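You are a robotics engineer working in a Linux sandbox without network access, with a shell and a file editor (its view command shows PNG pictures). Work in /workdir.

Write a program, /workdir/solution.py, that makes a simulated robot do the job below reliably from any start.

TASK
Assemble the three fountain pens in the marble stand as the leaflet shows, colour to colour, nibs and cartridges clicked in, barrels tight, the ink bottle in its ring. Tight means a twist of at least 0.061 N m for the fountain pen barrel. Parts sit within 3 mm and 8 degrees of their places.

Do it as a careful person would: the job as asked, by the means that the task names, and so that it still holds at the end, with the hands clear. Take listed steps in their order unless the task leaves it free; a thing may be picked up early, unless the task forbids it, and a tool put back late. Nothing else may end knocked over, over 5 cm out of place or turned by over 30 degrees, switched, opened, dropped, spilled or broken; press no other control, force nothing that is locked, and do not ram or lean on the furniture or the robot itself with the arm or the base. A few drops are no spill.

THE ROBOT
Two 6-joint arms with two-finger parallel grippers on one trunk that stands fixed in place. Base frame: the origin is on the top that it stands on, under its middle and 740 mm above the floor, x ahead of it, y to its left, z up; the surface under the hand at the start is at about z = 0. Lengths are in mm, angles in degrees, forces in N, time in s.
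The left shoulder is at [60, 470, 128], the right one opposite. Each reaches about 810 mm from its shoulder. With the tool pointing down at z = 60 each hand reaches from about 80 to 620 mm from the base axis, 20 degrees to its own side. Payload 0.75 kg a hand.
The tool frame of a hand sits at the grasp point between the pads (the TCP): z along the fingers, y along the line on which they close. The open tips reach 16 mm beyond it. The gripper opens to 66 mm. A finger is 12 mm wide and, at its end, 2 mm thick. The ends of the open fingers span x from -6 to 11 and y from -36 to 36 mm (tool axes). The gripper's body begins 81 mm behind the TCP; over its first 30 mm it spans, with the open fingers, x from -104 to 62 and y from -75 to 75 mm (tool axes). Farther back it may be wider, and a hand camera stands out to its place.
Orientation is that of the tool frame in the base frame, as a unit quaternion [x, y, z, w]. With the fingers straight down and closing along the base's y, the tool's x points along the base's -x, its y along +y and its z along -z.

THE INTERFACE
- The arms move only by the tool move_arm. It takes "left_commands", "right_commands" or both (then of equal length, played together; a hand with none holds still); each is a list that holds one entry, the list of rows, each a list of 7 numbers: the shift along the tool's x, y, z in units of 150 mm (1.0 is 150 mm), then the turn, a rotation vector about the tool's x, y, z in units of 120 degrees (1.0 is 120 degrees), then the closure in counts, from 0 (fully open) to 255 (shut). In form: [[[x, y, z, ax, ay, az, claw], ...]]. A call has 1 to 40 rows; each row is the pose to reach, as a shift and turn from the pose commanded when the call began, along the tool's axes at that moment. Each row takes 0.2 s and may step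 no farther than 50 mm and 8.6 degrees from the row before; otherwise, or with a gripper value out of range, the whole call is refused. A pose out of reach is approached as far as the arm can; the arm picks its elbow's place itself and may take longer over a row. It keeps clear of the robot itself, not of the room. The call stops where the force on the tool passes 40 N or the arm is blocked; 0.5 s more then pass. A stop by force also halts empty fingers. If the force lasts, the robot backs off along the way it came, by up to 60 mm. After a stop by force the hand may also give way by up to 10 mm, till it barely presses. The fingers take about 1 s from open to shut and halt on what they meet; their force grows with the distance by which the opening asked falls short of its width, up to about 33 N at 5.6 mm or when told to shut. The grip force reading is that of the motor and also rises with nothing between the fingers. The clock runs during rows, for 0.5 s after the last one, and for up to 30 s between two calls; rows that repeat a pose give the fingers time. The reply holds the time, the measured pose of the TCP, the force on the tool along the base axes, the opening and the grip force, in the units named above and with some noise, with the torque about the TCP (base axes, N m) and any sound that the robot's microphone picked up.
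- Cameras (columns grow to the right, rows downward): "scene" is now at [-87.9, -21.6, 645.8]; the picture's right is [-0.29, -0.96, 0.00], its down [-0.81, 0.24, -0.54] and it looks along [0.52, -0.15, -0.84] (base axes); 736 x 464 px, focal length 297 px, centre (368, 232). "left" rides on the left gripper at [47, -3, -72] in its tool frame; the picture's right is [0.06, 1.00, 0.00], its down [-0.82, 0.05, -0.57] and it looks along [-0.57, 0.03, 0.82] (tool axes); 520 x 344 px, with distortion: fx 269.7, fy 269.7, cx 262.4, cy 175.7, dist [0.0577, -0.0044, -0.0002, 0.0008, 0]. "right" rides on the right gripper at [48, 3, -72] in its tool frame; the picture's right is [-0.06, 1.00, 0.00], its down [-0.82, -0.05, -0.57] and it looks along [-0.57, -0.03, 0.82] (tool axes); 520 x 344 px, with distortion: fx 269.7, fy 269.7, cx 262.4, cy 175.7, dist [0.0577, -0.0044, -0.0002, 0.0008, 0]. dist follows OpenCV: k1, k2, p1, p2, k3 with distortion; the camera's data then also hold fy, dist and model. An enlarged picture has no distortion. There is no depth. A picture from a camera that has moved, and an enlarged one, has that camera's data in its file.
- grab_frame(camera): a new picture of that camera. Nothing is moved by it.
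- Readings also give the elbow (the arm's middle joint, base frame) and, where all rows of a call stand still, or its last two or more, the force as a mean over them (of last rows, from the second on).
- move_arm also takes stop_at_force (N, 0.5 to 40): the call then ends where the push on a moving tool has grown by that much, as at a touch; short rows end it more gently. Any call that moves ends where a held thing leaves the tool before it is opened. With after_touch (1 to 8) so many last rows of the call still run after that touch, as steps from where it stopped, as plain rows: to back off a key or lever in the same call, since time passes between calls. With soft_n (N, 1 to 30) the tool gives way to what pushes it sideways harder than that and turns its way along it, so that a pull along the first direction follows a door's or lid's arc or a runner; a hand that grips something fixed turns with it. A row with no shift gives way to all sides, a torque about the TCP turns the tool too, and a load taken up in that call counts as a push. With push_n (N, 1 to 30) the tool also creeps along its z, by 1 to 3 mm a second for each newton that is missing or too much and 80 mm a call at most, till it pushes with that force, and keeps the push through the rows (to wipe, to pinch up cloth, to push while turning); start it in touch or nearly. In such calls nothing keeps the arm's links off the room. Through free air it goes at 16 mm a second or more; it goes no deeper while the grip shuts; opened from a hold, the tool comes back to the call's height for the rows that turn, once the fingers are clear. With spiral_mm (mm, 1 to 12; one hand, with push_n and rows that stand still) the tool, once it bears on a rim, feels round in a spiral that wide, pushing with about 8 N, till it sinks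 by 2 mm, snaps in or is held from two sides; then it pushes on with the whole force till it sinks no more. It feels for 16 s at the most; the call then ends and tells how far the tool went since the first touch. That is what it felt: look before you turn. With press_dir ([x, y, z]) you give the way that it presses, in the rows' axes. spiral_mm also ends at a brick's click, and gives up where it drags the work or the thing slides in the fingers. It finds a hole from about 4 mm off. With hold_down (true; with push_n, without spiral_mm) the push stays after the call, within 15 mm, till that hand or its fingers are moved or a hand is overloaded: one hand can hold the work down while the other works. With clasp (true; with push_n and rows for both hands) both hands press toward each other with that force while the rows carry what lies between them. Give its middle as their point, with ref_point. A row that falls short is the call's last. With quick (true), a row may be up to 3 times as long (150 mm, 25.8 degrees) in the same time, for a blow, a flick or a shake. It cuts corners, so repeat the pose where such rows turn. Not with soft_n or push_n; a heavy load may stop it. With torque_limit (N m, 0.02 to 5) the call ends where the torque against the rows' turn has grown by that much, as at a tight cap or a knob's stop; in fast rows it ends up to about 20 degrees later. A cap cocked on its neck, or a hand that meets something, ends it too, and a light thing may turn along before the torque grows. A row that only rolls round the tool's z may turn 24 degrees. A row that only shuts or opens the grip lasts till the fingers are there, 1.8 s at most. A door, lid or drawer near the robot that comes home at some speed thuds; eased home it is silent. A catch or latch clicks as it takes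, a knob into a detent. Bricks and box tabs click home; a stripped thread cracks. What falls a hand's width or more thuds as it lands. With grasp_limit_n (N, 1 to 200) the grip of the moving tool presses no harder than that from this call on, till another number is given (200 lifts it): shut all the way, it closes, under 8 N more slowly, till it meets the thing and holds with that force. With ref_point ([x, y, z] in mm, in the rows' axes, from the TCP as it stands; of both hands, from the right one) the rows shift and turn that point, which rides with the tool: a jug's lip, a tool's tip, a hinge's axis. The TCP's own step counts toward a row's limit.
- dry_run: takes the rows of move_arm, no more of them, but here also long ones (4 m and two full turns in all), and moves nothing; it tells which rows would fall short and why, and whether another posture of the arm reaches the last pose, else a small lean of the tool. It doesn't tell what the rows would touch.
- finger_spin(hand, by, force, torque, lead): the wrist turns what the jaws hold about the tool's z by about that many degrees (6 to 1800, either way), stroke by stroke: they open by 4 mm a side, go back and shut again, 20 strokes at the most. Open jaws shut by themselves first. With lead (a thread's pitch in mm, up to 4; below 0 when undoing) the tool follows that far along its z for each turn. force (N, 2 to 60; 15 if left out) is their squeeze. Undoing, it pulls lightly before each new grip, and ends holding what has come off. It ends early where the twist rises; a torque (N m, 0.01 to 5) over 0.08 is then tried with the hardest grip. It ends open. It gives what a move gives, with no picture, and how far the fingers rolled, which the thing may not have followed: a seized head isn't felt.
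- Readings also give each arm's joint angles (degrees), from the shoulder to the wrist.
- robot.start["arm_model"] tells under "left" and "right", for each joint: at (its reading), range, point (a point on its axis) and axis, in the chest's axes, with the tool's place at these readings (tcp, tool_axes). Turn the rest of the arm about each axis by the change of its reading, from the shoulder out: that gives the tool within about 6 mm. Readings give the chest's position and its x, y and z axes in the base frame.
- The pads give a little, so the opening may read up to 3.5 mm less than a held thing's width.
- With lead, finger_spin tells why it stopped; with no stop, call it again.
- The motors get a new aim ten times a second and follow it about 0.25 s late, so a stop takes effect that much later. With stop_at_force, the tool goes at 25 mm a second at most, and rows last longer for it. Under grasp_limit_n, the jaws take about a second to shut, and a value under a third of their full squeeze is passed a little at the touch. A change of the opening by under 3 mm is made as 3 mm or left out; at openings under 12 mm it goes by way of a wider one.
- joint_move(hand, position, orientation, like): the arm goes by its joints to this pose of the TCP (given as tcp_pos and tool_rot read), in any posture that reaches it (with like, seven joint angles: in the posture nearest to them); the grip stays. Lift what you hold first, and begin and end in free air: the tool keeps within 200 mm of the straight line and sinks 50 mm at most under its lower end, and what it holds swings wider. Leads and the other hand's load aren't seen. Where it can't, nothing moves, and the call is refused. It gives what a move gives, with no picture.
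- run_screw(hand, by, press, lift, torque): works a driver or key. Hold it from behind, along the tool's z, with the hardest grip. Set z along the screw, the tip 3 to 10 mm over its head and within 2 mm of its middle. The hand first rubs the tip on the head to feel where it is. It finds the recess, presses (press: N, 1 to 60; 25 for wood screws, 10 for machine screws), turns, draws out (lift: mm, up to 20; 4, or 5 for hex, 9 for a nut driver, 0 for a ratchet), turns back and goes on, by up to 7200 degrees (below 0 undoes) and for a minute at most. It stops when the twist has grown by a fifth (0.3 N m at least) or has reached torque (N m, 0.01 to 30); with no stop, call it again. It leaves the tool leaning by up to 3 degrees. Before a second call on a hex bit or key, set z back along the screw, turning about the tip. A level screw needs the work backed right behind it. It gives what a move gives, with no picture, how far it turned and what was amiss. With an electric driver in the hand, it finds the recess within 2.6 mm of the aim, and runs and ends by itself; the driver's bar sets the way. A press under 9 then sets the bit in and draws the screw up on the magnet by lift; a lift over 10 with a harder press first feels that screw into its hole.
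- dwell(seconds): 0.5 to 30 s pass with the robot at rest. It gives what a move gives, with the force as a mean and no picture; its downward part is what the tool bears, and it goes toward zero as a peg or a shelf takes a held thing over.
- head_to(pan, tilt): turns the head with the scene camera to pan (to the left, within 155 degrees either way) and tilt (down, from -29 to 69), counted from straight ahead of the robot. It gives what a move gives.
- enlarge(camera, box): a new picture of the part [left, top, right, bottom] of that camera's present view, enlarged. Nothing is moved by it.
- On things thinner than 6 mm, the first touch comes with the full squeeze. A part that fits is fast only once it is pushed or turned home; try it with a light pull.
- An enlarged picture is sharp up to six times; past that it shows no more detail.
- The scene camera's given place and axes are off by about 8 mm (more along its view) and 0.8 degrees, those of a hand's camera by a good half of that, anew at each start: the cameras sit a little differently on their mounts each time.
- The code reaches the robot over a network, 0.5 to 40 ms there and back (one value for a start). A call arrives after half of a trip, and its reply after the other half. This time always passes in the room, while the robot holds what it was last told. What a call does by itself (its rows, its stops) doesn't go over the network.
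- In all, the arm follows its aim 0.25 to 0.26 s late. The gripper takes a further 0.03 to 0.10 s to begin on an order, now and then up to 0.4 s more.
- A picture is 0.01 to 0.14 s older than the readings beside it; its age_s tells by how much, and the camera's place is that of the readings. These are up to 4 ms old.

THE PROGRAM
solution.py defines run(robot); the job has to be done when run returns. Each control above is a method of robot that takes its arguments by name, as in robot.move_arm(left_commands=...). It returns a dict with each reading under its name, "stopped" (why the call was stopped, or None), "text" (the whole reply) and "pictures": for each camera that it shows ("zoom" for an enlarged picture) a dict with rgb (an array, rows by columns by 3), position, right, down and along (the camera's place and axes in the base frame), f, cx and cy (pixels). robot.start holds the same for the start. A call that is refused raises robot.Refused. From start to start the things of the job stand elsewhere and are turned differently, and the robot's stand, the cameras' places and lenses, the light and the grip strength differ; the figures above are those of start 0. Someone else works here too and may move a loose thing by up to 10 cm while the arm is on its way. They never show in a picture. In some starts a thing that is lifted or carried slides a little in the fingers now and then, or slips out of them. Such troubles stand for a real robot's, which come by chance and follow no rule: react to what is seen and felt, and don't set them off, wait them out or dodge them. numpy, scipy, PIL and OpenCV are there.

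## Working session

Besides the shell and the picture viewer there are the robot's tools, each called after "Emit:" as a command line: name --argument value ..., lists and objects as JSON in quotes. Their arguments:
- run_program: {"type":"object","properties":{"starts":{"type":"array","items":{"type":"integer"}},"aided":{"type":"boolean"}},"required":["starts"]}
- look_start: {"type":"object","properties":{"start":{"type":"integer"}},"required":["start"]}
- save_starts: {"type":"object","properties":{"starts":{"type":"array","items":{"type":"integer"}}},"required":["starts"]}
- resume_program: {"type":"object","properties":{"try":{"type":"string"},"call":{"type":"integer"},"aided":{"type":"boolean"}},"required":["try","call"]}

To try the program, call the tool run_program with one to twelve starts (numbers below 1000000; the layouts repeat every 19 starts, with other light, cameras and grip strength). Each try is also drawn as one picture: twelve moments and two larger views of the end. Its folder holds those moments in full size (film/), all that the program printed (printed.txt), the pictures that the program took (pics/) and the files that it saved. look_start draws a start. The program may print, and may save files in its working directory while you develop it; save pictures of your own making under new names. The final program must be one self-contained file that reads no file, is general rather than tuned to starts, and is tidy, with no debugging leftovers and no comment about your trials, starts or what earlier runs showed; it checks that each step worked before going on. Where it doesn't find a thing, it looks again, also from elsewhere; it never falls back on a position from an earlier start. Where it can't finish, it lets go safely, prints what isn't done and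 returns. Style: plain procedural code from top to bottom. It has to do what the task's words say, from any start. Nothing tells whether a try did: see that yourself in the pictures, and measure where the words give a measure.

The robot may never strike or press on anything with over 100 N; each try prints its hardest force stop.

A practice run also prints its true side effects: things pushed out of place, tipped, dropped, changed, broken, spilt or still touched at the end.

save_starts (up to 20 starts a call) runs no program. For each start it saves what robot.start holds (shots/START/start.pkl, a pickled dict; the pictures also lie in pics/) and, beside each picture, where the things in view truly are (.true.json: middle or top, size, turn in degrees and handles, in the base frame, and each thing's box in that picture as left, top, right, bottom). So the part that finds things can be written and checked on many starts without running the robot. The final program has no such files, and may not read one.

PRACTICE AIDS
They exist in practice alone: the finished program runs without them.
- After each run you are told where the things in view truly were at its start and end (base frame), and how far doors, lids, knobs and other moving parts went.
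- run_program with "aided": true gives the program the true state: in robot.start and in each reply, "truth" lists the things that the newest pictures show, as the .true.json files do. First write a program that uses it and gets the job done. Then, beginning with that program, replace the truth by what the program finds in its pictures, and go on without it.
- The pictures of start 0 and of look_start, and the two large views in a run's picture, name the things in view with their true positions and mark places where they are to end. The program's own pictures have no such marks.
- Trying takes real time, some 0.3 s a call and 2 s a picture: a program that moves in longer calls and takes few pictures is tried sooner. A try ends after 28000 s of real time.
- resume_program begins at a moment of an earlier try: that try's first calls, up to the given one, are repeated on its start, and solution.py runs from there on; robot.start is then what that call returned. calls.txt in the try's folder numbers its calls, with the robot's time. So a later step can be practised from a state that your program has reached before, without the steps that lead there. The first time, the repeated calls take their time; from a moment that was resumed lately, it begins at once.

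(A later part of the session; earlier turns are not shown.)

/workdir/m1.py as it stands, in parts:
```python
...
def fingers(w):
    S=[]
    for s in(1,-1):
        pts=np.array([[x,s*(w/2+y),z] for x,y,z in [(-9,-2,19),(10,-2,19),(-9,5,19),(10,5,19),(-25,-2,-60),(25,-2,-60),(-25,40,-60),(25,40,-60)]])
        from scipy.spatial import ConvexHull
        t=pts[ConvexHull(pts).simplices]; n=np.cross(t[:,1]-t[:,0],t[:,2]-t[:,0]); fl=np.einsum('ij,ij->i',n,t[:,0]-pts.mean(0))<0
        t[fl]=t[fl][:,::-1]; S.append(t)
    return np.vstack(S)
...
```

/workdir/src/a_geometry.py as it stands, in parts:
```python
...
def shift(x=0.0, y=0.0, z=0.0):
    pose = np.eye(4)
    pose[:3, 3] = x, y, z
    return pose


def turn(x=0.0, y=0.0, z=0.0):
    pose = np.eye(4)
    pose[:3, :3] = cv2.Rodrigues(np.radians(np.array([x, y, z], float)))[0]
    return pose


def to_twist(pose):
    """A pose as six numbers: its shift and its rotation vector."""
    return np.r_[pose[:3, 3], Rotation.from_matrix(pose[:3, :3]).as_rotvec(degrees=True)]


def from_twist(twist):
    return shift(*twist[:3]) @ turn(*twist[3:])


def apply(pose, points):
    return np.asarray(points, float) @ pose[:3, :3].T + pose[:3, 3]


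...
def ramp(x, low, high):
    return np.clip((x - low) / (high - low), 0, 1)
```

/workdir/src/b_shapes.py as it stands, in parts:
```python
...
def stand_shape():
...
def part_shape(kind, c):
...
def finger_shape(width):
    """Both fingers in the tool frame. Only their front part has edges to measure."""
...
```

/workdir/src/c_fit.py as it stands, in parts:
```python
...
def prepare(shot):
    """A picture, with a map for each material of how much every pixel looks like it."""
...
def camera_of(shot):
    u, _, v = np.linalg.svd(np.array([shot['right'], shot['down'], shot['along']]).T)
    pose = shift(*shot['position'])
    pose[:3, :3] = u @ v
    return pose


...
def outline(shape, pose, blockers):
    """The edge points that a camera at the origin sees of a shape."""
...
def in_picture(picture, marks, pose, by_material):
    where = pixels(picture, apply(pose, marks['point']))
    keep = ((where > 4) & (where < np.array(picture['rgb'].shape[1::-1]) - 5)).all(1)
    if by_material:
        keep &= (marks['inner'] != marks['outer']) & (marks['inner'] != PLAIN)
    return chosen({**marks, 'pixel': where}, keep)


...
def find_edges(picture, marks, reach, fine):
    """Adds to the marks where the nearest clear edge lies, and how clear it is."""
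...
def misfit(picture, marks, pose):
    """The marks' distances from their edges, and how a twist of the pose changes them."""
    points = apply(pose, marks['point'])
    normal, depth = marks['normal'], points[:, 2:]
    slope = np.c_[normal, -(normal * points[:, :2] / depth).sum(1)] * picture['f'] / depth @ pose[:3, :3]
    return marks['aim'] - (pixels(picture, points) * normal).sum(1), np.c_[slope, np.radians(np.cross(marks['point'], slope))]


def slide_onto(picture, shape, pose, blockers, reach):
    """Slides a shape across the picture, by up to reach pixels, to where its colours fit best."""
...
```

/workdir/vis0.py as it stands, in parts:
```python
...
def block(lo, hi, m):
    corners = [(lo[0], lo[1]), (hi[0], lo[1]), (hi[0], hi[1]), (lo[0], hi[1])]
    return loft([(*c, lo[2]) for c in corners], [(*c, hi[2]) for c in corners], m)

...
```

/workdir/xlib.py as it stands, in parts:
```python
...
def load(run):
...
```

```bash
cd /workdir/src
cat > d_arm.py <<'E'
# ---------------------------------------------------------------- the arms
# The readings come from the motors. An arm's 'error' holds what truly has to be added
# to its six joints and to its shoulder's place; every look at a known thing refines it.

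UPPER_ARM, UPPER_ARM_BEND, FOREARM, HAND = 305.85, 11.227, 300.0, 199.7
JOINT_RANGE = np.array([[-165, -95, 12, -160, 14, -168], [165, 66, 170, 160, 121, 168]])


def new_arm(name, start):
    side = 1 if name == 'left' else -1
    arm = {'name': name, 'side': side, 'shoulder': np.array([60.0, 470.0 * side, 128.0]), 'claw': 0, 'load': None,
           'error': np.zeros(9), 'spread': np.diag(np.array([1, 1, 1, 2.5, 2.5, 2.5, 3, 3, 3.0]) ** 2)}
    arm['aim'] = read_pose(start, arm)
    arm['mount'] = arm['stated_mount'] = inv(arm['aim']) @ camera_of(start['pictures'][name])
    return arm


def links(arm, q):
    """Elbow, wrist and tool pose at these joint angles."""
    base = shift(*arm['shoulder']) @ turn(z=q[0])
    elbow = base @ turn(y=q[1] + UPPER_ARM_BEND) @ shift(z=UPPER_ARM)
    wrist = elbow @ turn(y=q[2] - UPPER_ARM_BEND) @ shift(z=FOREARM)
    return elbow[:3, 3], wrist[:3, 3], wrist @ turn(z=q[3]) @ turn(y=q[4]) @ turn(z=q[5]) @ shift(z=HAND)


def joints(arm, pose):
    """Joint angles for a tool pose; beyond reach, those of the stretched arm."""
    x, y, z = pose[:3, 3] - HAND * pose[:3, 2] - arm['shoulder']
    span = np.sqrt(x * x + y * y + z * z)
    heading, slope = np.degrees(np.arctan2([y, np.hypot(x, y)], [x, z]))
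    excess = UPPER_ARM ** 2 - FOREARM ** 2
    raised, lowered = np.degrees(np.arccos(np.clip([(span ** 2 + excess) / (2 * UPPER_ARM * span), (span ** 2 - excess) / (2 * FOREARM * span)], -1, 1)))
    m = (turn(z=heading) @ turn(y=slope + lowered))[:3, :3].T @ pose[:3, :3]
    wrist = np.degrees([np.arctan2(m[1, 2], m[0, 2]), np.arccos(np.clip(m[2, 2], -1, 1)), np.arctan2(m[2, 1], -m[2, 0])])
    return np.r_[heading, slope - raised - UPPER_ARM_BEND, raised + lowered + UPPER_ARM_BEND, wrist]


def reserve(arm, pose):
    """How many degrees a pose leaves to the nearest joint limit; below zero it is out of reach."""
    q = joints(arm, pose)
    return min((q - JOINT_RANGE[0]).min(), (JOINT_RANGE[1] - q).min(), q[2] - UPPER_ARM_BEND - 14)


def read_pose(readings, arm):
    pose = shift(*readings[arm['name'] + '_tcp_pos'])
    pose[:3, :3] = Rotation.from_quat(readings[arm['name'] + '_tool_rot']).as_matrix()
    return pose


def as_true(arm, pose, error):
    return shift(*error[6:]) @ links(arm, joints(arm, pose) + error[:6])[2]


def as_read(arm, pose):
    return links(arm, joints(arm, shift(*-arm['error'][6:]) @ pose) - arm['error'][:6])[2]


def tool_pose(cell, arm):
    return as_true(arm, read_pose(cell['now'], arm), arm['error'])


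def opening(cell, arm):
    return cell['now'][arm['name'] + '_width']


def command(cell, control, **arguments):
    cell['now'] = getattr(cell['robot'], control)(**arguments)
    return cell['now']


def play(cell, arm, aims, **options):
    """Sends the tool through these commanded poses. Returns why it stopped, if it did."""
    for first in range(0, len(aims), 40):
        rows = [to_twist(inv(arm['aim']) @ aim) / [150, 150, 150, 120, 120, 120] for aim in aims[first:first + 40]]
        reply = command(cell, 'move_arm', **{arm['name'] + '_commands': [[[*map(float, row), arm['claw']] for row in rows]]}, **options)
        arm['aim'] = read_pose(reply, arm) if reply['stopped'] else aims[first:first + 40][-1]
        if reply['stopped']:
            return reply['stopped']
    return None


def straight(start, end, stride):
    way = to_twist(inv(start) @ end)
    count = int(max(norm(way[:3]) / stride, norm(way[3:]) / 7)) + 1
    return [start @ from_twist(way * k / count) for k in range(1, count + 1)]


def move(cell, arm, pose, stride=12, **options):
    """Commands a straight move to a true pose."""
    return play(cell, arm, straight(arm['aim'], as_read(arm, pose), stride), **options)


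def move_by(cell, arm, way, stride=12, **options):
    return play(cell, arm, straight(arm['aim'], shift(*way) @ arm['aim'], stride), **options)


def offset_to(cell, arm, pose):
    """The shift and turn, along the base axes, that the tool still lacks to a true pose."""
    now, wanted = read_pose(cell['now'], arm), as_read(arm, pose)
    return np.r_[wanted[:3, 3] - now[:3, 3], to_twist(wanted @ inv(now))[3:]]


def nudge(cell, arm, twist, **options):
    aim = turn(*twist[3:]) @ arm['aim']
    aim[:3, 3] = arm['aim'][:3, 3] + twist[:3]
    return play(cell, arm, straight(arm['aim'], aim, 8), **options)


def descend(cell, arm, pose, step=2.0, **options):
    """Lowers the tool to a true pose in steps that each correct what the soft joints left."""
    for _ in range(60):
        lack = offset_to(cell, arm, pose)
        if lack[2] > -0.4:
            break
        twist = 0.6 * lack
        twist[2] = max(lack[2], -step) * ramp(norm(lack[:2]), 1.0 - 0.25 * lack[2], -0.12 * lack[2])
        stopped = nudge(cell, arm, twist, **options)
        if stopped:
            return stopped
    return None


def set_jaws(cell, arm, width, **options):
    arm['claw'] = int(np.clip(255 * (1 - width / 66), 0, 255))
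    play(cell, arm, [arm['aim']], **options)
    return opening(cell, arm)


def jump(cell, arm, aim):
    """Goes to a commanded pose by the joints, which also makes the commanded pose known again."""
    like = np.insert(joints(arm, aim) * [-arm['side'], 1, 1, -arm['side'], 1, -arm['side']], 2, 0)
    command(cell, 'joint_move', hand=arm['name'], position=aim[:3, 3].tolist(),
            orientation=Rotation.from_matrix(aim[:3, :3]).as_quat().tolist(), like=like.tolist())
    arm['aim'] = aim


E
cat > e_look.py <<'E'
# ---------------------------------------------------------------- looking with the hands

HAND_F, HAND_CENTRE, HAND_SIZE = 272.0, np.array([262.4, 175.7]), np.array([520.0, 344.0])


def zoom_on(cell, camera, low, high, size):
    """An enlarged picture that holds the box from low to high, at most six times enlarged."""
    part = size * np.clip(((high - low) / size).max(), 1 / 6, 1)
    corner = np.clip((low + high - part) / 2, 0, size - part)
    return prepare(cell['robot'].enlarge(camera=camera, box=[*map(float, corner), *map(float, corner + part)])['pictures']['zoom'])


def hand_picture(cell, arm, points, margin):
    """A picture of these points in the camera's frame, with a margin in mm around them."""
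    depth = np.maximum(points[:, 2:], 30)
    where, margin = points[:, :2] / depth * HAND_F + HAND_CENTRE, margin / depth * HAND_F
    low, high = np.clip((where - margin).min(0), 0, HAND_SIZE), np.clip((where + margin).max(0), 0, HAND_SIZE)
    return zoom_on(cell, arm['name'], low, high, HAND_SIZE)


def find_mount(cell, arm):
    """Finds where the camera sits on the hand from how the fingers look at several openings."""
    views = []
    for width in (66, 40, 18):
        shape = finger_shape(set_jaws(cell, arm, width))
        for points in (shape['edges'][:, :3], shape['edges'][shape['edges'][:, 2] > 0, :3]):
            views.append((hand_picture(cell, arm, apply(inv(arm['mount']), points), 8), shape, NOTHING))
    expected = inv(arm['stated_mount'])
    lever = twist_map(arm['stated_mount'])
    spread = lever @ np.diag(np.array([3, 3, 6, 0.5, 0.5, 0.5]) ** 2) @ lever.T
    result = fit(views, expected, spread, expected, ((8, False), (6, False), (4, False)) + STAGES)
    arm['mount'] = inv(result['pose'])
    return result


def twist_map(pose):
    """Takes a small twist in a pose's own frame to the frame that the pose is given in."""
    rotation = pose[:3, :3]
    return np.block([[rotation, np.radians(np.cross(pose[:3, 3], rotation.T).T)], [np.zeros((3, 3)), rotation]])


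def in_the_way(cell, arm, camera, but):
    """Triangles, in the camera's frame, of the fingers and of the things near its view."""
    found = [apply(inv(arm['mount']), finger_shape(opening(cell, arm) - 2)['triangles'])]
    for thing in cell['things']:
        if thing is not but:
            pose = inv(arm['mount']) @ thing['grip'] if thing is arm['load'] else inv(camera) @ thing['pose']
            if pose[2, 3] > 20 and norm(pose[:3, 3]) < 400:
                found.append(apply(pose, thing['shape']['triangles']))
    return np.vstack(found)


def measure(cell, arm, shape, expected, spread, blockers):
    """Fits a shape in the hand camera's frame, enlarging further while that helps."""
    points = outline(shape, expected, NOTHING)['point']
    lever = twist_map(inv(shift(*points.mean(0))))[:3]
    doubt = 2.5 * np.sqrt(np.linalg.eigvalsh(lever @ spread @ lever.T)[-1]) + 1
    picture = hand_picture(cell, arm, apply(expected, points), doubt)
    scale = picture['f'] / max(apply(expected, points.mean(0))[2], 30)
    start = slide_onto(picture, shape, expected, blockers, doubt * scale)
    size = np.ptp(points, axis=0).max()
    stages = tuple((reach, False) for reach in (8, 5) if reach < size / 20) + STAGES
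    result = fit([(picture, shape, blockers)], expected, spread, start, stages)
    if doubt > 0.15 * size and picture['f'] < 5 * HAND_F:
        picture = hand_picture(cell, arm, apply(result['pose'], points), 3)
        result = fit([(picture, shape, blockers)], expected, spread, result['pose'], STAGES[1:])
    return result


def look(cell, arm, thing, doubt):
    """Measures a thing that is not in the hand, and learns the arm's error from it.

    doubt gives how far the thing may be off its believed pose, along and about its own axes.
    """
    reading = read_pose(cell['now'], arm)

    def seen_with(error):
        return inv(as_true(arm, reading, error) @ arm['mount']) @ thing['pose']

    expected = seen_with(arm['error'])
    effect = np.array([to_twist(inv(expected) @ seen_with(arm['error'] + 0.01 * e)) / 0.01 for e in np.eye(9)]).T
    spread = effect @ arm['spread'] @ effect.T + np.diag(np.square(doubt))
    blockers = in_the_way(cell, arm, thing['pose'] @ inv(expected), thing)
    result = measure(cell, arm, thing['shape'], expected, spread, blockers)
    if result['match'] < 0.5:
        return False
    gain = arm['spread'] @ effect.T @ inv(spread)
    arm['error'] = arm['error'] + gain @ to_twist(inv(expected) @ result['pose'])
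    arm['spread'] = arm['spread'] - gain @ (spread - result['spread']) @ gain.T + np.eye(9) * 0.02 ** 2
    thing['pose'] = as_true(arm, reading, arm['error']) @ arm['mount'] @ result['pose']
    return True


def look_at_load(cell, arm, doubt):
    """Measures how the held part sits in the fingers."""
    part = arm['load']
    blockers = in_the_way(cell, arm, tool_pose(cell, arm) @ arm['mount'], part)[:24]
    lever = twist_map(inv(part['grip']))
    result = measure(cell, arm, part['shape'], inv(arm['mount']) @ part['grip'], lever @ np.diag(np.square(doubt)) @ lever.T, blockers)
    if result['match'] < 0.5:
        return False
    part['grip'] = arm['mount'] @ result['pose']
    return True


E
cat > dbg.py <<'E'


# ---- development aids
import pickle, time, os
np.set_printoptions(precision=2, suppress=True, linewidth=220)
DBG = {'n': 0, 'log': [], 'fits': [], 'truth': None}
_fit = fit
def fit(views, expected, spread, start, stages=STAGES):
    r = _fit(views, expected, spread, start, stages)
    DBG['fits'].append(r); picture, shape, blockers = views[-1]
    if DBG.get('draw', True):
        im = np.clip(picture['rgb'], 0, 255).astype(np.uint8).copy()
        m = in_picture(picture, outline(shape, r['pose'], blockers), r['pose'], False)
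        if len(m['point']):
            m = find_edges(picture, m, 2, True); miss = misfit(picture, m, r['pose'])[0]
            for p, ok in zip(m['pixel'], (np.abs(miss) < 1) & (m['clear'] > .3)):
                cv2.circle(im, (int(p[0] * 8), int(p[1] * 8)), 5, (0, 255, 0) if ok else (255, 0, 255), -1, cv2.LINE_AA, 3)
        cv2.putText(im, '%d c%d m%.2f L%d' % (len(DBG['fits']), DBG['n'], r['match'], r['length']), (4, 16), 0, .5, (255, 255, 255), 2)
        cv2.putText(im, '%d c%d m%.2f L%d' % (len(DBG['fits']), DBG['n'], r['match'], r['length']), (4, 16), 0, .5, (0, 0, 0), 1)
        cv2.imwrite('fit_%03d.jpg' % len(DBG['fits']), im[:, :, ::-1])
    return r
class Spy:
    def __init__(s, robot): s.r = robot; s.start = robot.start; s.Refused = robot.Refused; DBG['truth'] = robot.start.get('truth')
    def __getattr__(s, name):
        def call(**k):
            r = getattr(s.r, name)(**k); DBG['n'] += 1
            if 'truth' in r: DBG['truth'] = r['truth']
            DBG['log'].append(dict(name=name, args=k, r={a: b for a, b in r.items() if a != 'pictures'}, pics={c: {a: b for a, b in p.items() if a != 'rgb'} for c, p in r.get('pictures', {}).items()}))
            if r.get('stopped'): print('   [%d] stop: %s' % (DBG['n'], r['stopped']))
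            return r
        return call
def true_of(name, near):
    T = DBG['truth']; T = T['things'] if isinstance(T, dict) else T
    c = [t for t in T if name in t['name']]
    if not c: return None
    t = min(c, key=lambda t: norm(np.array(t['centre']) - near)); return t['centre'], t['yaw'], t['tilt']
def save(cell, tag):
    pickle.dump({k: v for k, v in cell.items() if k not in ('robot', 'now')}, open('cell_%s.pkl' % tag, 'wb')); pickle.dump(DBG['log'], open('log.pkl', 'wb')); print('saved', tag, 'call', DBG['n'])
def extra(r):
    return [l for l in r['text'].split('\n') if not l.startswith(('left_', 'right_', 'chest', 'head', 'clock'))]
E
cat > x1.py <<'E'
def down(p, yaw, tilt=0): return shift(*p) @ turn(z=yaw) @ turn(y=180 + tilt)
HEIGHT = dict(cap=58, nib=64, cartridge=38, barrel=77, bottle=53)
def setup(robot):
    robot = Spy(robot); cell = {'robot': robot, 'now': robot.start, 'things': []}
    cell['arms'] = [new_arm(n, robot.start) for n in ('left', 'right')]
    return cell
def add(cell, kind, c, p, yaw=0):
    t = {'kind': kind, 'colour': c, 'pose': shift(*p) @ turn(z=yaw), 'shape': stand_shape() if kind == 'stand' else part_shape(kind, c)}; cell['things'].append(t); return t
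def run(robot):
    cell = setup(robot)
    for t in (DBG['truth']['things'] if isinstance(DBG['truth'], dict) else DBG['truth']): print(t['name'], t['centre'], t['yaw'])
    for arm in cell['arms']:
        jump(cell, arm, down((300, 470 * arm['side'], 280), 0))
        r = find_mount(cell, arm); print(arm['name'], r['match'], to_twist(inv(arm['stated_mount']) @ arm['mount']), np.sqrt(np.diag(r['spread'])))
    save(cell, 'a')
E
cat > ../build.sh <<'E'
#!/bin/sh
cd /workdir/src; cat [a-k]_*.py "$@" > ../solution.py; python3 -m py_compile ../solution.py
E
chmod +x ../build.sh; ../build.sh dbg.py x1.py
```

```text
(no output)
```

Emit:
run_program --starts '[14]' --aided true

```text
start 14: the program ran to its end; ended at 9 s after 20 calls; force stops 0; side effects: none; picture: runs/008_start14/film.png
truly, at the start (base frame, mm): marble pen stand middle [190.0, -10.0, 24.0], turned 21.0 degrees; fountain pen cap middle [172.0, 265.0, 29.0], turned -178.0 degrees; fountain pen cap middle [306.0, 356.0, 29.0], turned 78.0 degrees; fountain pen cap middle [112.0, 165.0, 29.0], turned -62.0 degrees; ink bottle middle [365.0, -297.0, 27.0], turned 157.0 degrees; nib section middle [327.0, 159.0, 44.0], turned 77.0 degrees; ink cartridge middle [143.0, -260.0, 37.0], turned 110.0 degrees; fountain pen barrel middle [181.0, -198.0, 57.0], turned 110.0 degrees; nib section middle [348.0, 246.0, 44.0], turned 77.0 degrees; ink cartridge middle [127.0, -218.0, 37.0], turned 110.0 degrees; fountain pen barrel middle [196.0, -240.0, 57.0], turned 110.0 degrees; nib section middle [338.0, 203.0, 44.0], turned 77.0 degrees; ink cartridge middle [112.0, -176.0, 37.0], turned 110.0 degrees; fountain pen barrel middle [165.0, -156.0, 57.0], turned 110.0 degrees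; letter block middle [313.0, 565.0, 21.0], turned -90.0 degrees; thumb nut middle [405.0, 590.0, 7.0], turned 90.0 degrees
truly, at the end (base frame, mm): marble pen stand middle [190.0, -10.0, 24.0], turned 21.0 degrees; fountain pen cap middle [172.0, 265.0, 29.0], turned -178.0 degrees; fountain pen cap middle [306.0, 356.0, 29.0], turned 78.0 degrees; fountain pen cap middle [112.0, 165.0, 29.0], turned -62.0 degrees; ink bottle middle [365.0, -297.0, 27.0], turned 157.0 degrees; nib section middle [327.0, 159.0, 44.0], turned 77.0 degrees; ink cartridge middle [143.0, -260.0, 37.0], turned 110.0 degrees; fountain pen barrel middle [181.0, -198.0, 57.0], turned 110.0 degrees; nib section middle [348.0, 246.0, 44.0], turned 77.0 degrees; ink cartridge middle [127.0, -218.0, 37.0], turned 110.0 degrees; fountain pen barrel middle [196.0, -240.0, 57.0], turned 110.0 degrees; nib section middle [338.0, 203.0, 44.0], turned 77.0 degrees; ink cartridge middle [112.0, -176.0, 37.0], turned 110.0 degrees; fountain pen barrel middle [165.0, -156.0, 57.0], turned 110.0 degrees; letter block middle [247.0, 515.0, 21.0], turned -90.0 degrees; letter block middle [313.0, 565.0, 21.0], turned -90.0 degrees
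marble pen stand [190.0, -10.0, 24.0] 21.0
fountain pen cap [172.0, 265.0, 29.0] -178.0
fountain pen cap [306.0, 356.0, 29.0] 78.0
fountain pen cap [112.0, 165.0, 29.0] -62.0
ink bottle [365.0, -297.0, 27.0] 157.0
nib section [327.0, 159.0, 44.0] 77.0
ink cartridge [143.0, -260.0, 37.0] 110.0
fountain pen barrel [181.0, -198.0, 57.0] 110.0
nib section [348.0, 246.0, 44.0] 77.0
ink cartridge [127.0, -218.0, 37.0] 110.0
fountain pen barrel [196.0, -240.0, 57.0] 110.0
nib section [338.0, 203.0, 44.0] 77.0
ink cartridge [112.0, -176.0, 37.0] 110.0
fountain pen barrel [165.0, -156.0, 57.0] 110.0
letter block [313.0, 565.0, 21.0] -90.0
thumb nut [405.0, 590.0, 7.0] 90.0
left 0.9893911846065477 [-6.42  1.04  1.84 -0.2  -0.14  0.37] [0.02 0.01 0.06 0.05 0.05 0.04]
right 0.9785096194689008 [-1.16 -3.04 13.13  0.57 -0.46 -0.04] [0.02 0.01 0.05 0.05 0.06 0.04]
saved a call 20
```

```bash
cd /workdir; ls runs/008_start14; cat mont.py; python3 mont.py tmp/a.png 3 1 runs/008_start14/fit_00*.jpg shots/14/pics/*scene.png
```

```text
calls.txt
cell_a.pkl
film
film.png
fit_001.jpg
fit_002.jpg
log.pkl
pics
printed.txt
solution.py
import sys
from PIL import Image, ImageDraw
def mont(files, out, cols=2, scale=1.0, label=True):
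    ims=[Image.open(f).convert('RGB') for f in files]
    ims=[i.resize((int(i.width*scale),int(i.height*scale)),Image.LANCZOS) for i in ims]
    w=max(i.width for i in ims);h=max(i.height for i in ims)
    rows=(len(ims)+cols-1)//cols
    M=Image.new('RGB',(w*cols,h*rows))
    for k,i in enumerate(ims):
        if label:
            d=ImageDraw.Draw(i); t='/'.join(files[k].split('/')[-3::2]); d.rectangle([0,0,6*len(t)+4,12],fill=(0,0,0)); d.text((2,0),t,fill=(255,255,0))
        M.paste(i,((k%cols)*w,(k//cols)*h))
    M.save(out)
if __name__=='__main__':
    mont(sys.argv[4:],sys.argv[1],int(sys.argv[2]),float(sys.argv[3]))
```

View /workdir/tmp/a.png

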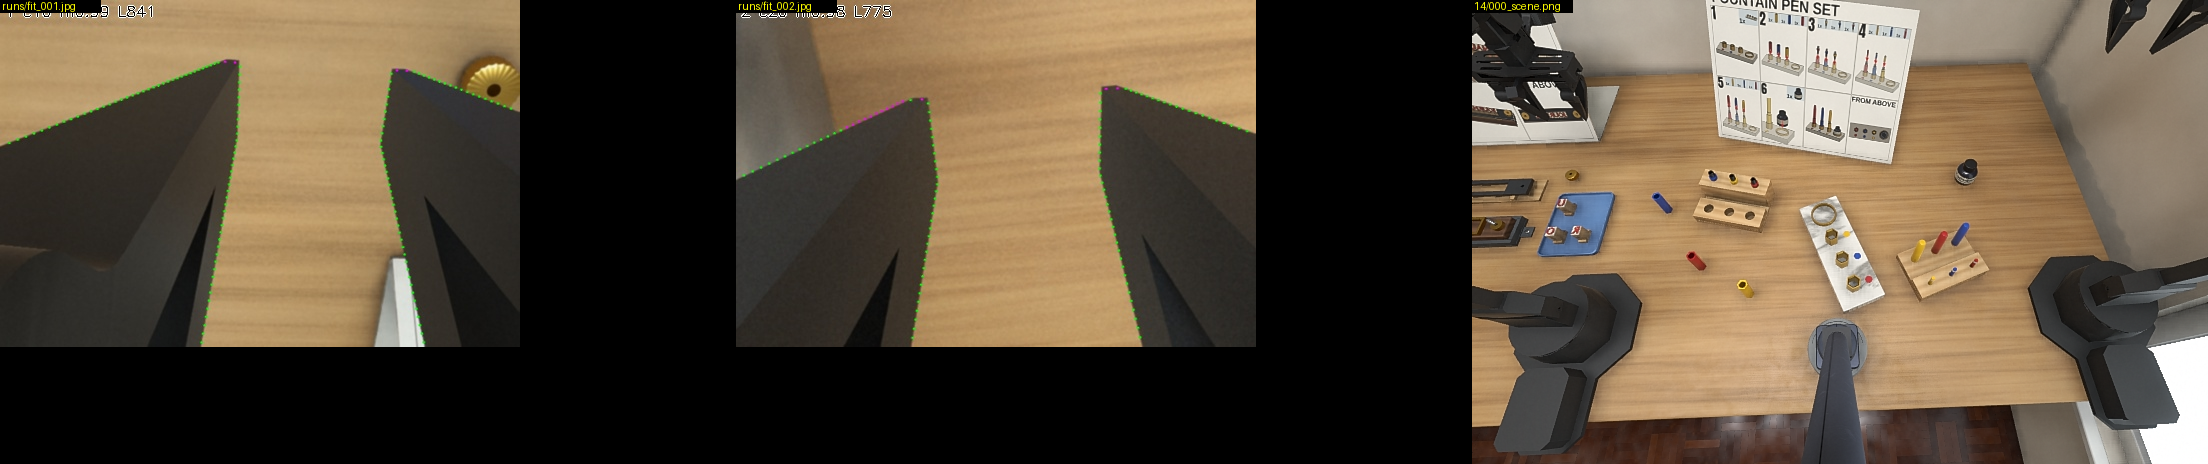

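```bash
cd /workdir/src; sed -i 's/np.array(\[3, 3, 6, 0.5, 0.5, 0.5\])/np.array([4, 4, 10, 0.5, 0.5, 0.5])/' e_look.py
cat > x0.py <<'E'
def down(p, yaw, tilt=0): return shift(*p) @ turn(z=yaw) @ turn(y=180 + tilt)
HEIGHT = dict(cap=58, nib=64, cartridge=38, barrel=77, bottle=53)
def setup(robot, saved=None):
    robot = Spy(robot); cell = {'robot': robot, 'now': robot.start, 'things': []}
    if saved:
        cell.update(pickle.load(open('/workdir/runs/' + saved, 'rb')))
        for t in cell['things']:
            if t['kind'] != 'stand': t['shape'] = part_shape(t['kind'], t['colour'])
    else: cell['arms'] = [new_arm(n, robot.start) for n in ('left', 'right')]
    return cell
def add(cell, kind, c, p, yaw=0):
    t = {'kind': kind, 'colour': c, 'pose': shift(*p) @ turn(z=yaw), 'shape': stand_shape() if kind == 'stand' else part_shape(kind, c)}; cell['things'].append(t); return t
def get(cell, kind, c=None): return [t for t in cell['things'] if t['kind'] == kind and c in (None, t['colour'])][0]
def rep(tag, t, pose=None):
    pose = t['pose'] if pose is None else pose; c = apply(pose, [0, 0, HEIGHT.get(t['kind'], 48) / 2]); r = DBG['fits'][-1] if DBG['fits'] else {'match': 0}
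    print(tag, '#%d m%.2f' % (len(DBG['fits']), r['match']), c, 'yaw %.1f lean' % np.degrees(np.arctan2(pose[1, 0], pose[0, 0])), np.degrees(pose[:2, 2]), 'true', true_of(t['kind'] if t['kind'] != 'cap' else 'pen cap', c))
def go(cell, arm, pose, z=200):
    a = arm['aim'].copy(); b = as_read(arm, pose); a[2, 3] = max(z, a[2, 3]); c = b.copy(); c[2, 3] = max(z, c[2, 3])
    qa, qc = joints(arm, a), joints(arm, c); n = int(max(np.abs(qc - qa).max() / 3.5, norm(a[:3, 3] - c[:3, 3]) / 20)) + 1
    play(cell, arm, straight(arm['aim'], a, 20) + [a] + [links(arm, qa + (qc - qa) * k / n)[2] for k in range(1, n + 1)] + [c] + straight(c, b, 12))
def state(cell, arm):
    r = cell['now']; h = arm['name']; return 'z %.1f cmd %s F %s T %s w %.1f g %.1f %s' % (tool_pose(cell, arm)[2, 3], arm['aim'][:3, 3] - read_pose(r, arm)[:3, 3], np.array(r[h + '_force']), np.array(r[h + '_torque']), r[h + '_width'], r[h + '_grasp_force'], [e for e in extra(r) if 'joints allow' not in e])
def pick(cell, arm, t, psi, zg, tilt=0, wide=36, limit=200):
    def G(): return t['pose'] @ turn(z=psi) @ shift(z=zg) @ turn(y=180 + tilt) @ shift(x=-3)
    set_jaws(cell, arm, 60); go(cell, arm, shift(z=55) @ G()); ok = look(cell, arm, t, [8, 8, 1, 1.5, 1.5, 8]); rep('seen', t)
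    set_jaws(cell, arm, wide); descend(cell, arm, shift(z=30) @ G(), 6); look(cell, arm, t, [3, 3, 1, 1.5, 1.5, 4]); rep('seen', t)
    descend(cell, arm, G(), 4); print('lack', offset_to(cell, arm, G())); look(cell, arm, t, [3, 3, 1, 1.5, 1.5, 4]); rep('seen', t)
    t['grip'] = inv(tool_pose(cell, arm)) @ t['pose']; print('before', to_twist(turn(y=180 + tilt) @ t['grip'] @ turn(z=psi)))
    set_jaws(cell, arm, 0, grasp_limit_n=limit); print('shut', state(cell, arm)); arm['load'] = t
    g = to_twist(turn(y=180 + tilt) @ t['grip'] @ turn(z=psi)); g[[1, 3, 5]] = 0; t['grip'] = turn(y=-180 - tilt) @ from_twist(g) @ turn(z=-psi)
    move_by(cell, arm, [0, 0, 70], 6); look_at_load(cell, arm, [2, .5, 2, 1, 3, 2]); print('after', to_twist(turn(y=180 + tilt) @ t['grip'] @ turn(z=psi)), state(cell, arm)); rep('held', t, tool_pose(cell, arm) @ t['grip'])
def calibrate(cell, arm, views):
    st = get(cell, 'stand')
    for yaw, tilt in views:
        R = down((0, 0, 0), yaw, tilt); p = st['pose'][:3, 3] + [0, 0, 24] - apply(R, [-30, 0, 110])
        go(cell, arm, shift(*p) @ R); look(cell, arm, st, [8, 8, .3, .1, .1, 3]); rep('stand', st); print('   ', arm['error'], np.sqrt(np.diag(arm['spread']))[:6])
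E
cat > x1.py <<'E'
def run(robot):
    cell = setup(robot); L, R = cell['arms']
    st = add(cell, 'stand', 0, (190, -10, 0), 21); cap = add(cell, 'cap', YELLOW, (112, 165, 0), -62)
    add(cell, 'cap', RED, (172, 265, 0), -178); add(cell, 'cap', BLUE, (306, 356, 0), 78)
    for c, n, k, b in ((RED, (327, 159), (143, -260), (181, -198)), (BLUE, (348, 246), (127, -218), (196, -240)), (YELLOW, (338, 203), (112, -176), (165, -156))):
        add(cell, 'nib', c, (*n, 12)); add(cell, 'cartridge', c, (*k, 18)); add(cell, 'barrel', c, (*b, 18))
    for arm in cell['arms']:
        jump(cell, arm, down((300, 470 * arm['side'], 280), 0)); find_mount(cell, arm); set_jaws(cell, arm, 66)
    calibrate(cell, R, [(80, 0), (170, 0), (40, -25)]); go(cell, R, down((300, -470, 280), 0))
    calibrate(cell, L, [(-80, 0), (-170, 0), (-40, -25)])
    pick(cell, L, cap, 30, 53)
    for k in range(1):
        go(cell, L, st['pose'] @ shift(*SOCKETS[YELLOW], 65) @ turn(z=-120) @ inv(cap['grip']))
        look(cell, L, st, [8, 8, .3, .1, .1, 3]); rep('stand', st); look_at_load(cell, L, [2, .5, 2, 1, 3, 2]); rep('held', cap, tool_pose(cell, L) @ cap['grip'])
    goal = st['pose'] @ shift(*SOCKETS[YELLOW], 51) @ turn(z=-120) @ inv(cap['grip'])
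    descend(cell, L, goal); print('lack', offset_to(cell, L, goal)); look(cell, L, st, [3, 3, .3, .1, .1, 3]); rep('stand', st); rep('held', cap, tool_pose(cell, L) @ cap['grip']); print('socket', apply(st['pose'], [*SOCKETS[YELLOW], 0]))
    save(cell, 'a')
    goal = st['pose'] @ shift(*SOCKETS[YELLOW], 24) @ turn(z=-120) @ inv(cap['grip'])
    for k in range(20):
        lack = offset_to(cell, L, goal); tw = .6 * lack; tw[2] = -2; nudge(cell, L, tw); print(offset_to(cell, L, goal)[:3], state(cell, L))
    look_at_load(cell, L, [2, .5, 2, 1, 3, 2]); rep('held', cap, tool_pose(cell, L) @ cap['grip']); cap['pose'] = tool_pose(cell, L) @ cap['grip']
    move_by(cell, L, [0, 0, 5]); set_jaws(cell, L, 36); L['load'] = None; move_by(cell, L, [0, 0, 50]); look(cell, L, cap, [2, 2, 2, 2, 2, 4]); rep('placed', cap)
    save(cell, 'b')
E
../build.sh dbg.py x0.py x1.py
```

```text
(no output)
```

Emit:
run_program --starts '[14]' --aided true

```text
start 14: the program ran to its end; ended at 131 s after 97 calls; force stops 0; side effects: none; picture: runs/009_start14/film.png
truly, at the start (base frame, mm): marble pen stand middle [190.0, -10.0, 24.0], turned 21.0 degrees; fountain pen cap middle [172.0, 265.0, 29.0], turned -178.0 degrees; fountain pen cap middle [306.0, 356.0, 29.0], turned 78.0 degrees; fountain pen cap middle [112.0, 165.0, 29.0], turned -62.0 degrees; ink bottle middle [365.0, -297.0, 27.0], turned 157.0 degrees; nib section middle [327.0, 159.0, 44.0], turned 77.0 degrees; ink cartridge middle [143.0, -260.0, 37.0], turned 110.0 degrees; fountain pen barrel middle [181.0, -198.0, 57.0], turned 110.0 degrees; nib section middle [348.0, 246.0, 44.0], turned 77.0 degrees; ink cartridge middle [127.0, -218.0, 37.0], turned 110.0 degrees; fountain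 pen barrel middle [196.0, -240.0, 57.0], turned 110.0 degrees; nib section middle [338.0, 203.0, 44.0], turned 77.0 degrees; ink cartridge middle [112.0, -176.0, 37.0], turned 110.0 degrees; fountain pen barrel middle [165.0, -156.0, 57.0], turned 110.0 degrees; letter block middle [313.0, 565.0, 21.0], turned -90.0 degrees; thumb nut middle [405.0, 590.0, 7.0], turned 90.0 degrees
truly, at the end (base frame, mm): marble pen stand middle [190.0, -10.0, 24.0], turned 21.0 degrees; fountain pen cap middle [172.0, 265.0, 29.0], turned -178.0 degrees; fountain pen cap middle [306.0, 356.0, 29.0], turned 78.0 degrees; fountain pen cap middle [210.0, 4.0, 53.0], turned -99.0 degrees; ink bottle middle [365.0, -297.0, 27.0], turned 157.0 degrees; nib section middle [327.0, 159.0, 44.0], turned 77.0 degrees; ink cartridge middle [143.0, -260.0, 37.0], turned 110.0 degrees; fountain pen barrel middle [181.0, -198.0, 57.0], turned 110.0 degrees; nib section middle [348.0, 246.0, 44.0], turned 77.0 degrees; ink cartridge middle [127.0, -218.0, 37.0], turned 110.0 degrees; fountain pen barrel middle [196.0, -240.0, 57.0], turned 110.0 degrees; nib section middle [338.0, 203.0, 44.0], turned 77.0 degrees; ink cartridge middle [112.0, -176.0, 37.0], turned 110.0 degrees; fountain pen barrel middle [165.0, -156.0, 57.0], turned 110.0 degrees; nib holder middle [308.0, 210.0, 27.0], turned -103.0 degrees; cartridge holder middle [155.0, -208.0, 16.0], turned -70.0 degrees
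  -0.43]
saved a call 71
[  0.85  -1.34 -26.02] z 101.1 cmd [ 1.22 -2.83 13.54] F [  3.4 -11.8   4.5] T [0.4  0.11 0.01] w 15.4 g 33.1 []
[  0.95  -0.84 -26.02] z 101.1 cmd [ 1.83 -3.13 11.54] F [ 2.7 -9.6  5.8] T [ 0.51  0.09 -0.01] w 15.4 g 32.5 []
[  0.65   0.16 -25.92] z 101.0 cmd [ 2.09 -2.64  9.64] F [ 1.9 -4.4  6. ] T [0.46 0.23 0.  ] w 15.4 g 32.8 []
[  0.55   0.66 -25.92] z 101.0 cmd [ 2.38 -2.05  7.64] F [ 1.6 -6.8  7.8] T [ 0.5   0.24 -0.01] w 15.4 g 33.3 []
[  0.75   0.66 -25.92] z 101.1 cmd [ 2.91 -1.65  5.64] F [ 0.7 -3.5  8.7] T [0.45 0.28 0.  ] w 15.4 g 33.3 []
[  0.75   0.66 -25.82] z 101.0 cmd [ 3.36 -1.26  3.74] F [ 0.8 -5.6 12.1] T [ 0.54  0.11 -0.03] w 15.4 g 32.7 []
[  0.65   0.56 -25.82] z 101.0 cmd [ 3.7  -0.96  1.74] F [-3.6  6.8  5.6] T [ 0.05 -0.1  -0.04] w 15.4 g 32.7 []
[  0.65   0.46 -25.72] z 100.9 cmd [ 4.09 -0.73 -0.16] F [-4.2 10.1  7.2] T [-0.18 -0.16  0.  ] w 15.4 g 33.4 []
[  0.75   0.46 -25.52] z 100.7 cmd [ 4.58 -0.46 -1.96] F [-5.4  9.2 10.6] T [ 0.03 -0.08  0.01] w 15.4 g 33.1 []
[  0.85   0.46 -25.72] z 100.9 cmd [ 5.13 -0.18 -4.16] F [-4.9 12.6 11.9] T [-0.03 -0.02 -0.02] w 15.4 g 33.0 []
[  0.95   0.36 -25.62] z 100.8 cmd [ 5.73 -0.01 -6.06] F [-2.8  4.3 13.6] T [ 0.2   0.05 -0.01] w 15.4 g 33.0 []
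[  0.85   0.26 -25.12] z 100.3 cmd [ 6.2   0.1  -7.56] F [-5.8 11.1 14.8] T [ 0.08  0.01 -0.03] w 15.4 g 32.6 []
[  0.75   0.26 -24.82] z 100.0 cmd [ 6.61  0.26 -9.26] F [-3.8  8.5 18.7] T [ 0.52  0.15 -0.04] w 15.4 g 32.9 []
[  0.75   0.26 -24.42] z 99.6 cmd [  7.06   0.41 -10.86] F [-6.1  8.8 18.7] T [ 0.5   0.12 -0.02] w 15.4 g 32.7 []
[  0.35   1.26 -24.22] z 99.4 cmd [  7.1    1.57 -12.66] F [-4.9  9.7 21. ] T [ 0.56  0.09 -0.04] w 15.4 g 33.1 []
[ -0.35   2.66 -23.82] z 99.0 cmd [  6.61   3.72 -14.26] F [-3.1  4.6 20.3] T [ 0.36  0.05 -0.03] w 15.4 g 33.0 []
[ -0.25   1.36 -12.92] z 88.0 cmd [ 6.5   4.01 -5.36] F [-1.6 -3.7 13.4] T [0.21 0.07 0.02] w 15.4 g 32.8 []
[ -0.25   1.06 -12.02] z 87.1 cmd [ 6.35  4.53 -6.46] F [ 0.3 -6.7 15.9] T [ 0.26 -0.01  0.  ] w 15.4 g 33.1 []
[  0.15   0.66 -10.72] z 85.8 cmd [ 6.59  4.76 -7.16] F [ 0.2 -7.3 16.1] T [0.06 0.15 0.05] w 15.4 g 33.5 []
[  0.65   0.86 -10.12] z 85.3 cmd [ 7.18  5.35 -8.56] F [-2.6  2.1 13.4] T [-0.29  0.1   0.11] w 15.4 g 33.0 []
held #21 m0.48 [210.77   5.37  62.68] yaw -97.8 lean [-0.12  0.33] true ([211.0, 2.0, 60.0], -100.0, 5)
placed #23 m0.28 [210.77   5.37  62.68] yaw -97.8 lean [-0.12  0.33] true ([210.0, 4.0, 53.0], -99.0, 0)
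saved b call 97
```

```bash
cd /workdir; head -32 runs/009_start14/printed.txt; python3 mont.py tmp/a.png 4 0.9 runs/009_start14/fit_0{09,10,12,14,15,16,17,18,19,20,21,23}.jpg
```

```text
stand #4 m0.96 [189.22  -4.94  23.99] yaw 22.1 lean [-0.02 -0.  ] true ([190.0, -10.0, 24.0], 21.0, 0)
    [-0.42 -0.01  0.16  2.58 -1.65  0.87  0.12 -0.73 -0.6 ] [0.72 0.57 0.81 0.12 0.51 1.96]
stand #5 m0.87 [189.39  -5.81  23.88] yaw 22.0 lean [ 0.02 -0.09] true ([190.0, -10.0, 24.0], 21.0, 0)
    [-0.36 -0.22  0.36  2.49 -1.53  0.87  0.14 -0.45 -1.09] [0.6  0.45 0.73 0.09 0.51 1.65]
stand #6 m0.88 [188.36  -4.88  23.73] yaw 20.7 lean [ 0.08 -0.03] true ([190.0, -10.0, 24.0], 21.0, 0)
    [-0.2   0.22 -0.52  2.45 -1.15  2.41  0.23 -1.22 -1.79] [0.53 0.28 0.51 0.08 0.42 0.35]
stand #8 m0.93 [192.65  -7.11  23.81] yaw 20.5 lean [ 0.09 -0.03] true ([190.0, -10.0, 24.0], 21.0, 0)
    [-0.48  0.21  0.26  2.25 -0.7   0.04 -0.63  0.3  -0.57] [0.71 0.57 0.82 0.11 0.52 1.96]
stand #9 m0.93 [192.1   -6.04  23.7 ] yaw 21.0 lean [0.16 0.08] true ([190.0, -10.0, 24.0], 21.0, 0)
    [-0.58 -0.02  0.49  2.37 -0.58 -0.55 -0.52 -0.03 -1.1 ] [0.59 0.44 0.73 0.08 0.51 1.62]
stand #10 m0.87 [191.98  -6.11  23.71] yaw 22.2 lean [0.21 0.02] true ([190.0, -10.0, 24.0], 21.0, 0)
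    [-0.75 -0.05  0.28  2.37 -0.39 -2.02 -0.33  0.18 -2.34] [0.52 0.27 0.52 0.08 0.44 0.34]
seen #12 m0.45 [112. 165.  29.] yaw -62.0 lean [0. 0.] true ([112.0, 165.0, 29.0], -62.0, 0)
seen #14 m0.52 [111.84 167.32  30.45] yaw -61.6 lean [-0.26  0.12] true ([112.0, 165.0, 29.0], -62.0, 0)
lack [ 0.57  0.17 -0.01  0.21 -0.13  0.02]
seen #16 m0.86 [111.39 167.17  30.55] yaw -61.0 lean [-1.19  0.31] true ([112.0, 165.0, 29.0], -62.0, 0)
before [ -2.33   0.38 -52.86   0.57  -0.91   0.66]
shut z 53.5 cmd [ 0.61 -0.64  1.28] F [-0.4  0.   4.6] T [-0.05  0.    0.03] w 15.4 g 32.9 []
after [ -2.03   0.07 -52.08   0.36  -1.07   0.48] z 114.2 cmd [ 1.41 -3.94 10.48] F [ 0.1 -0.2 -6.4] T [-0.22  0.08  0.02] w 15.4 g 33.3 []
held #17 m0.76 [111.65 171.32  91.18] yaw -61.0 lean [-0.99 -1.42] true ([112.0, 169.0, 90.0], -62.0, 2)
stand #18 m0.95 [191.34  -7.89  23.7 ] yaw 22.0 lean [ 0.03 -0.09] true ([190.0, -10.0, 24.0], 21.0, 0)
held #19 m0.50 [210.16  11.49  91.42] yaw -97.7 lean [ 2.2  -3.88] true ([211.0, 6.0, 88.0], -99.0, 2)
lack [ 0.1  -1.26  1.18 -1.3  -0.74 -0.02]
stand #20 m0.96 [191.36  -8.    23.61] yaw 22.0 lean [ 0.12 -0.01] true ([190.0, -10.0, 24.0], 21.0, 0)
held #20 m0.96 [210.85   8.27  78.66] yaw -97.9 lean [ 0.7  -1.45] true ([212.0, 3.0, 76.0], -99.0, 2)
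socket [211.17   6.36  -0.43]
saved a call 71
[  0.85  -1.34 -26.02] z 101.1 cmd [ 1.22 -2.83 13.54] F [  3.4 -11.8   4.5] T [0.4  0.11 0.01] w 15.4 g 33.1 []
[  0.95  -0.84 -26.02] z 101.1 cmd [ 1.83 -3.13 11.54] F [ 2.7 -9.6  5.8] T [ 0.51  0.09 -0.01] w 15.4 g 32.5 []
[  0.65   0.16 -25.92] z 101.0 cmd [ 2.09 -2.64  9.64] F [ 1.9 -4.4  6. ] T [0.46 0.23 0.  ] w 15.4 g 32.8 []
[  0.55   0.66 -25.92] z 101.0 cmd [ 2.38 -2.05  7.64] F [ 1.6 -6.8  7.8] T [ 0.5   0.24 -0.01] w 15.4 g 33.3 []
[  0.75   0.66 -25.92] z 101.1 cmd [ 2.91 -1.65  5.64] F [ 0.7 -3.5  8.7] T [0.45 0.28 0.  ] w 15.4 g 33.3 []
```

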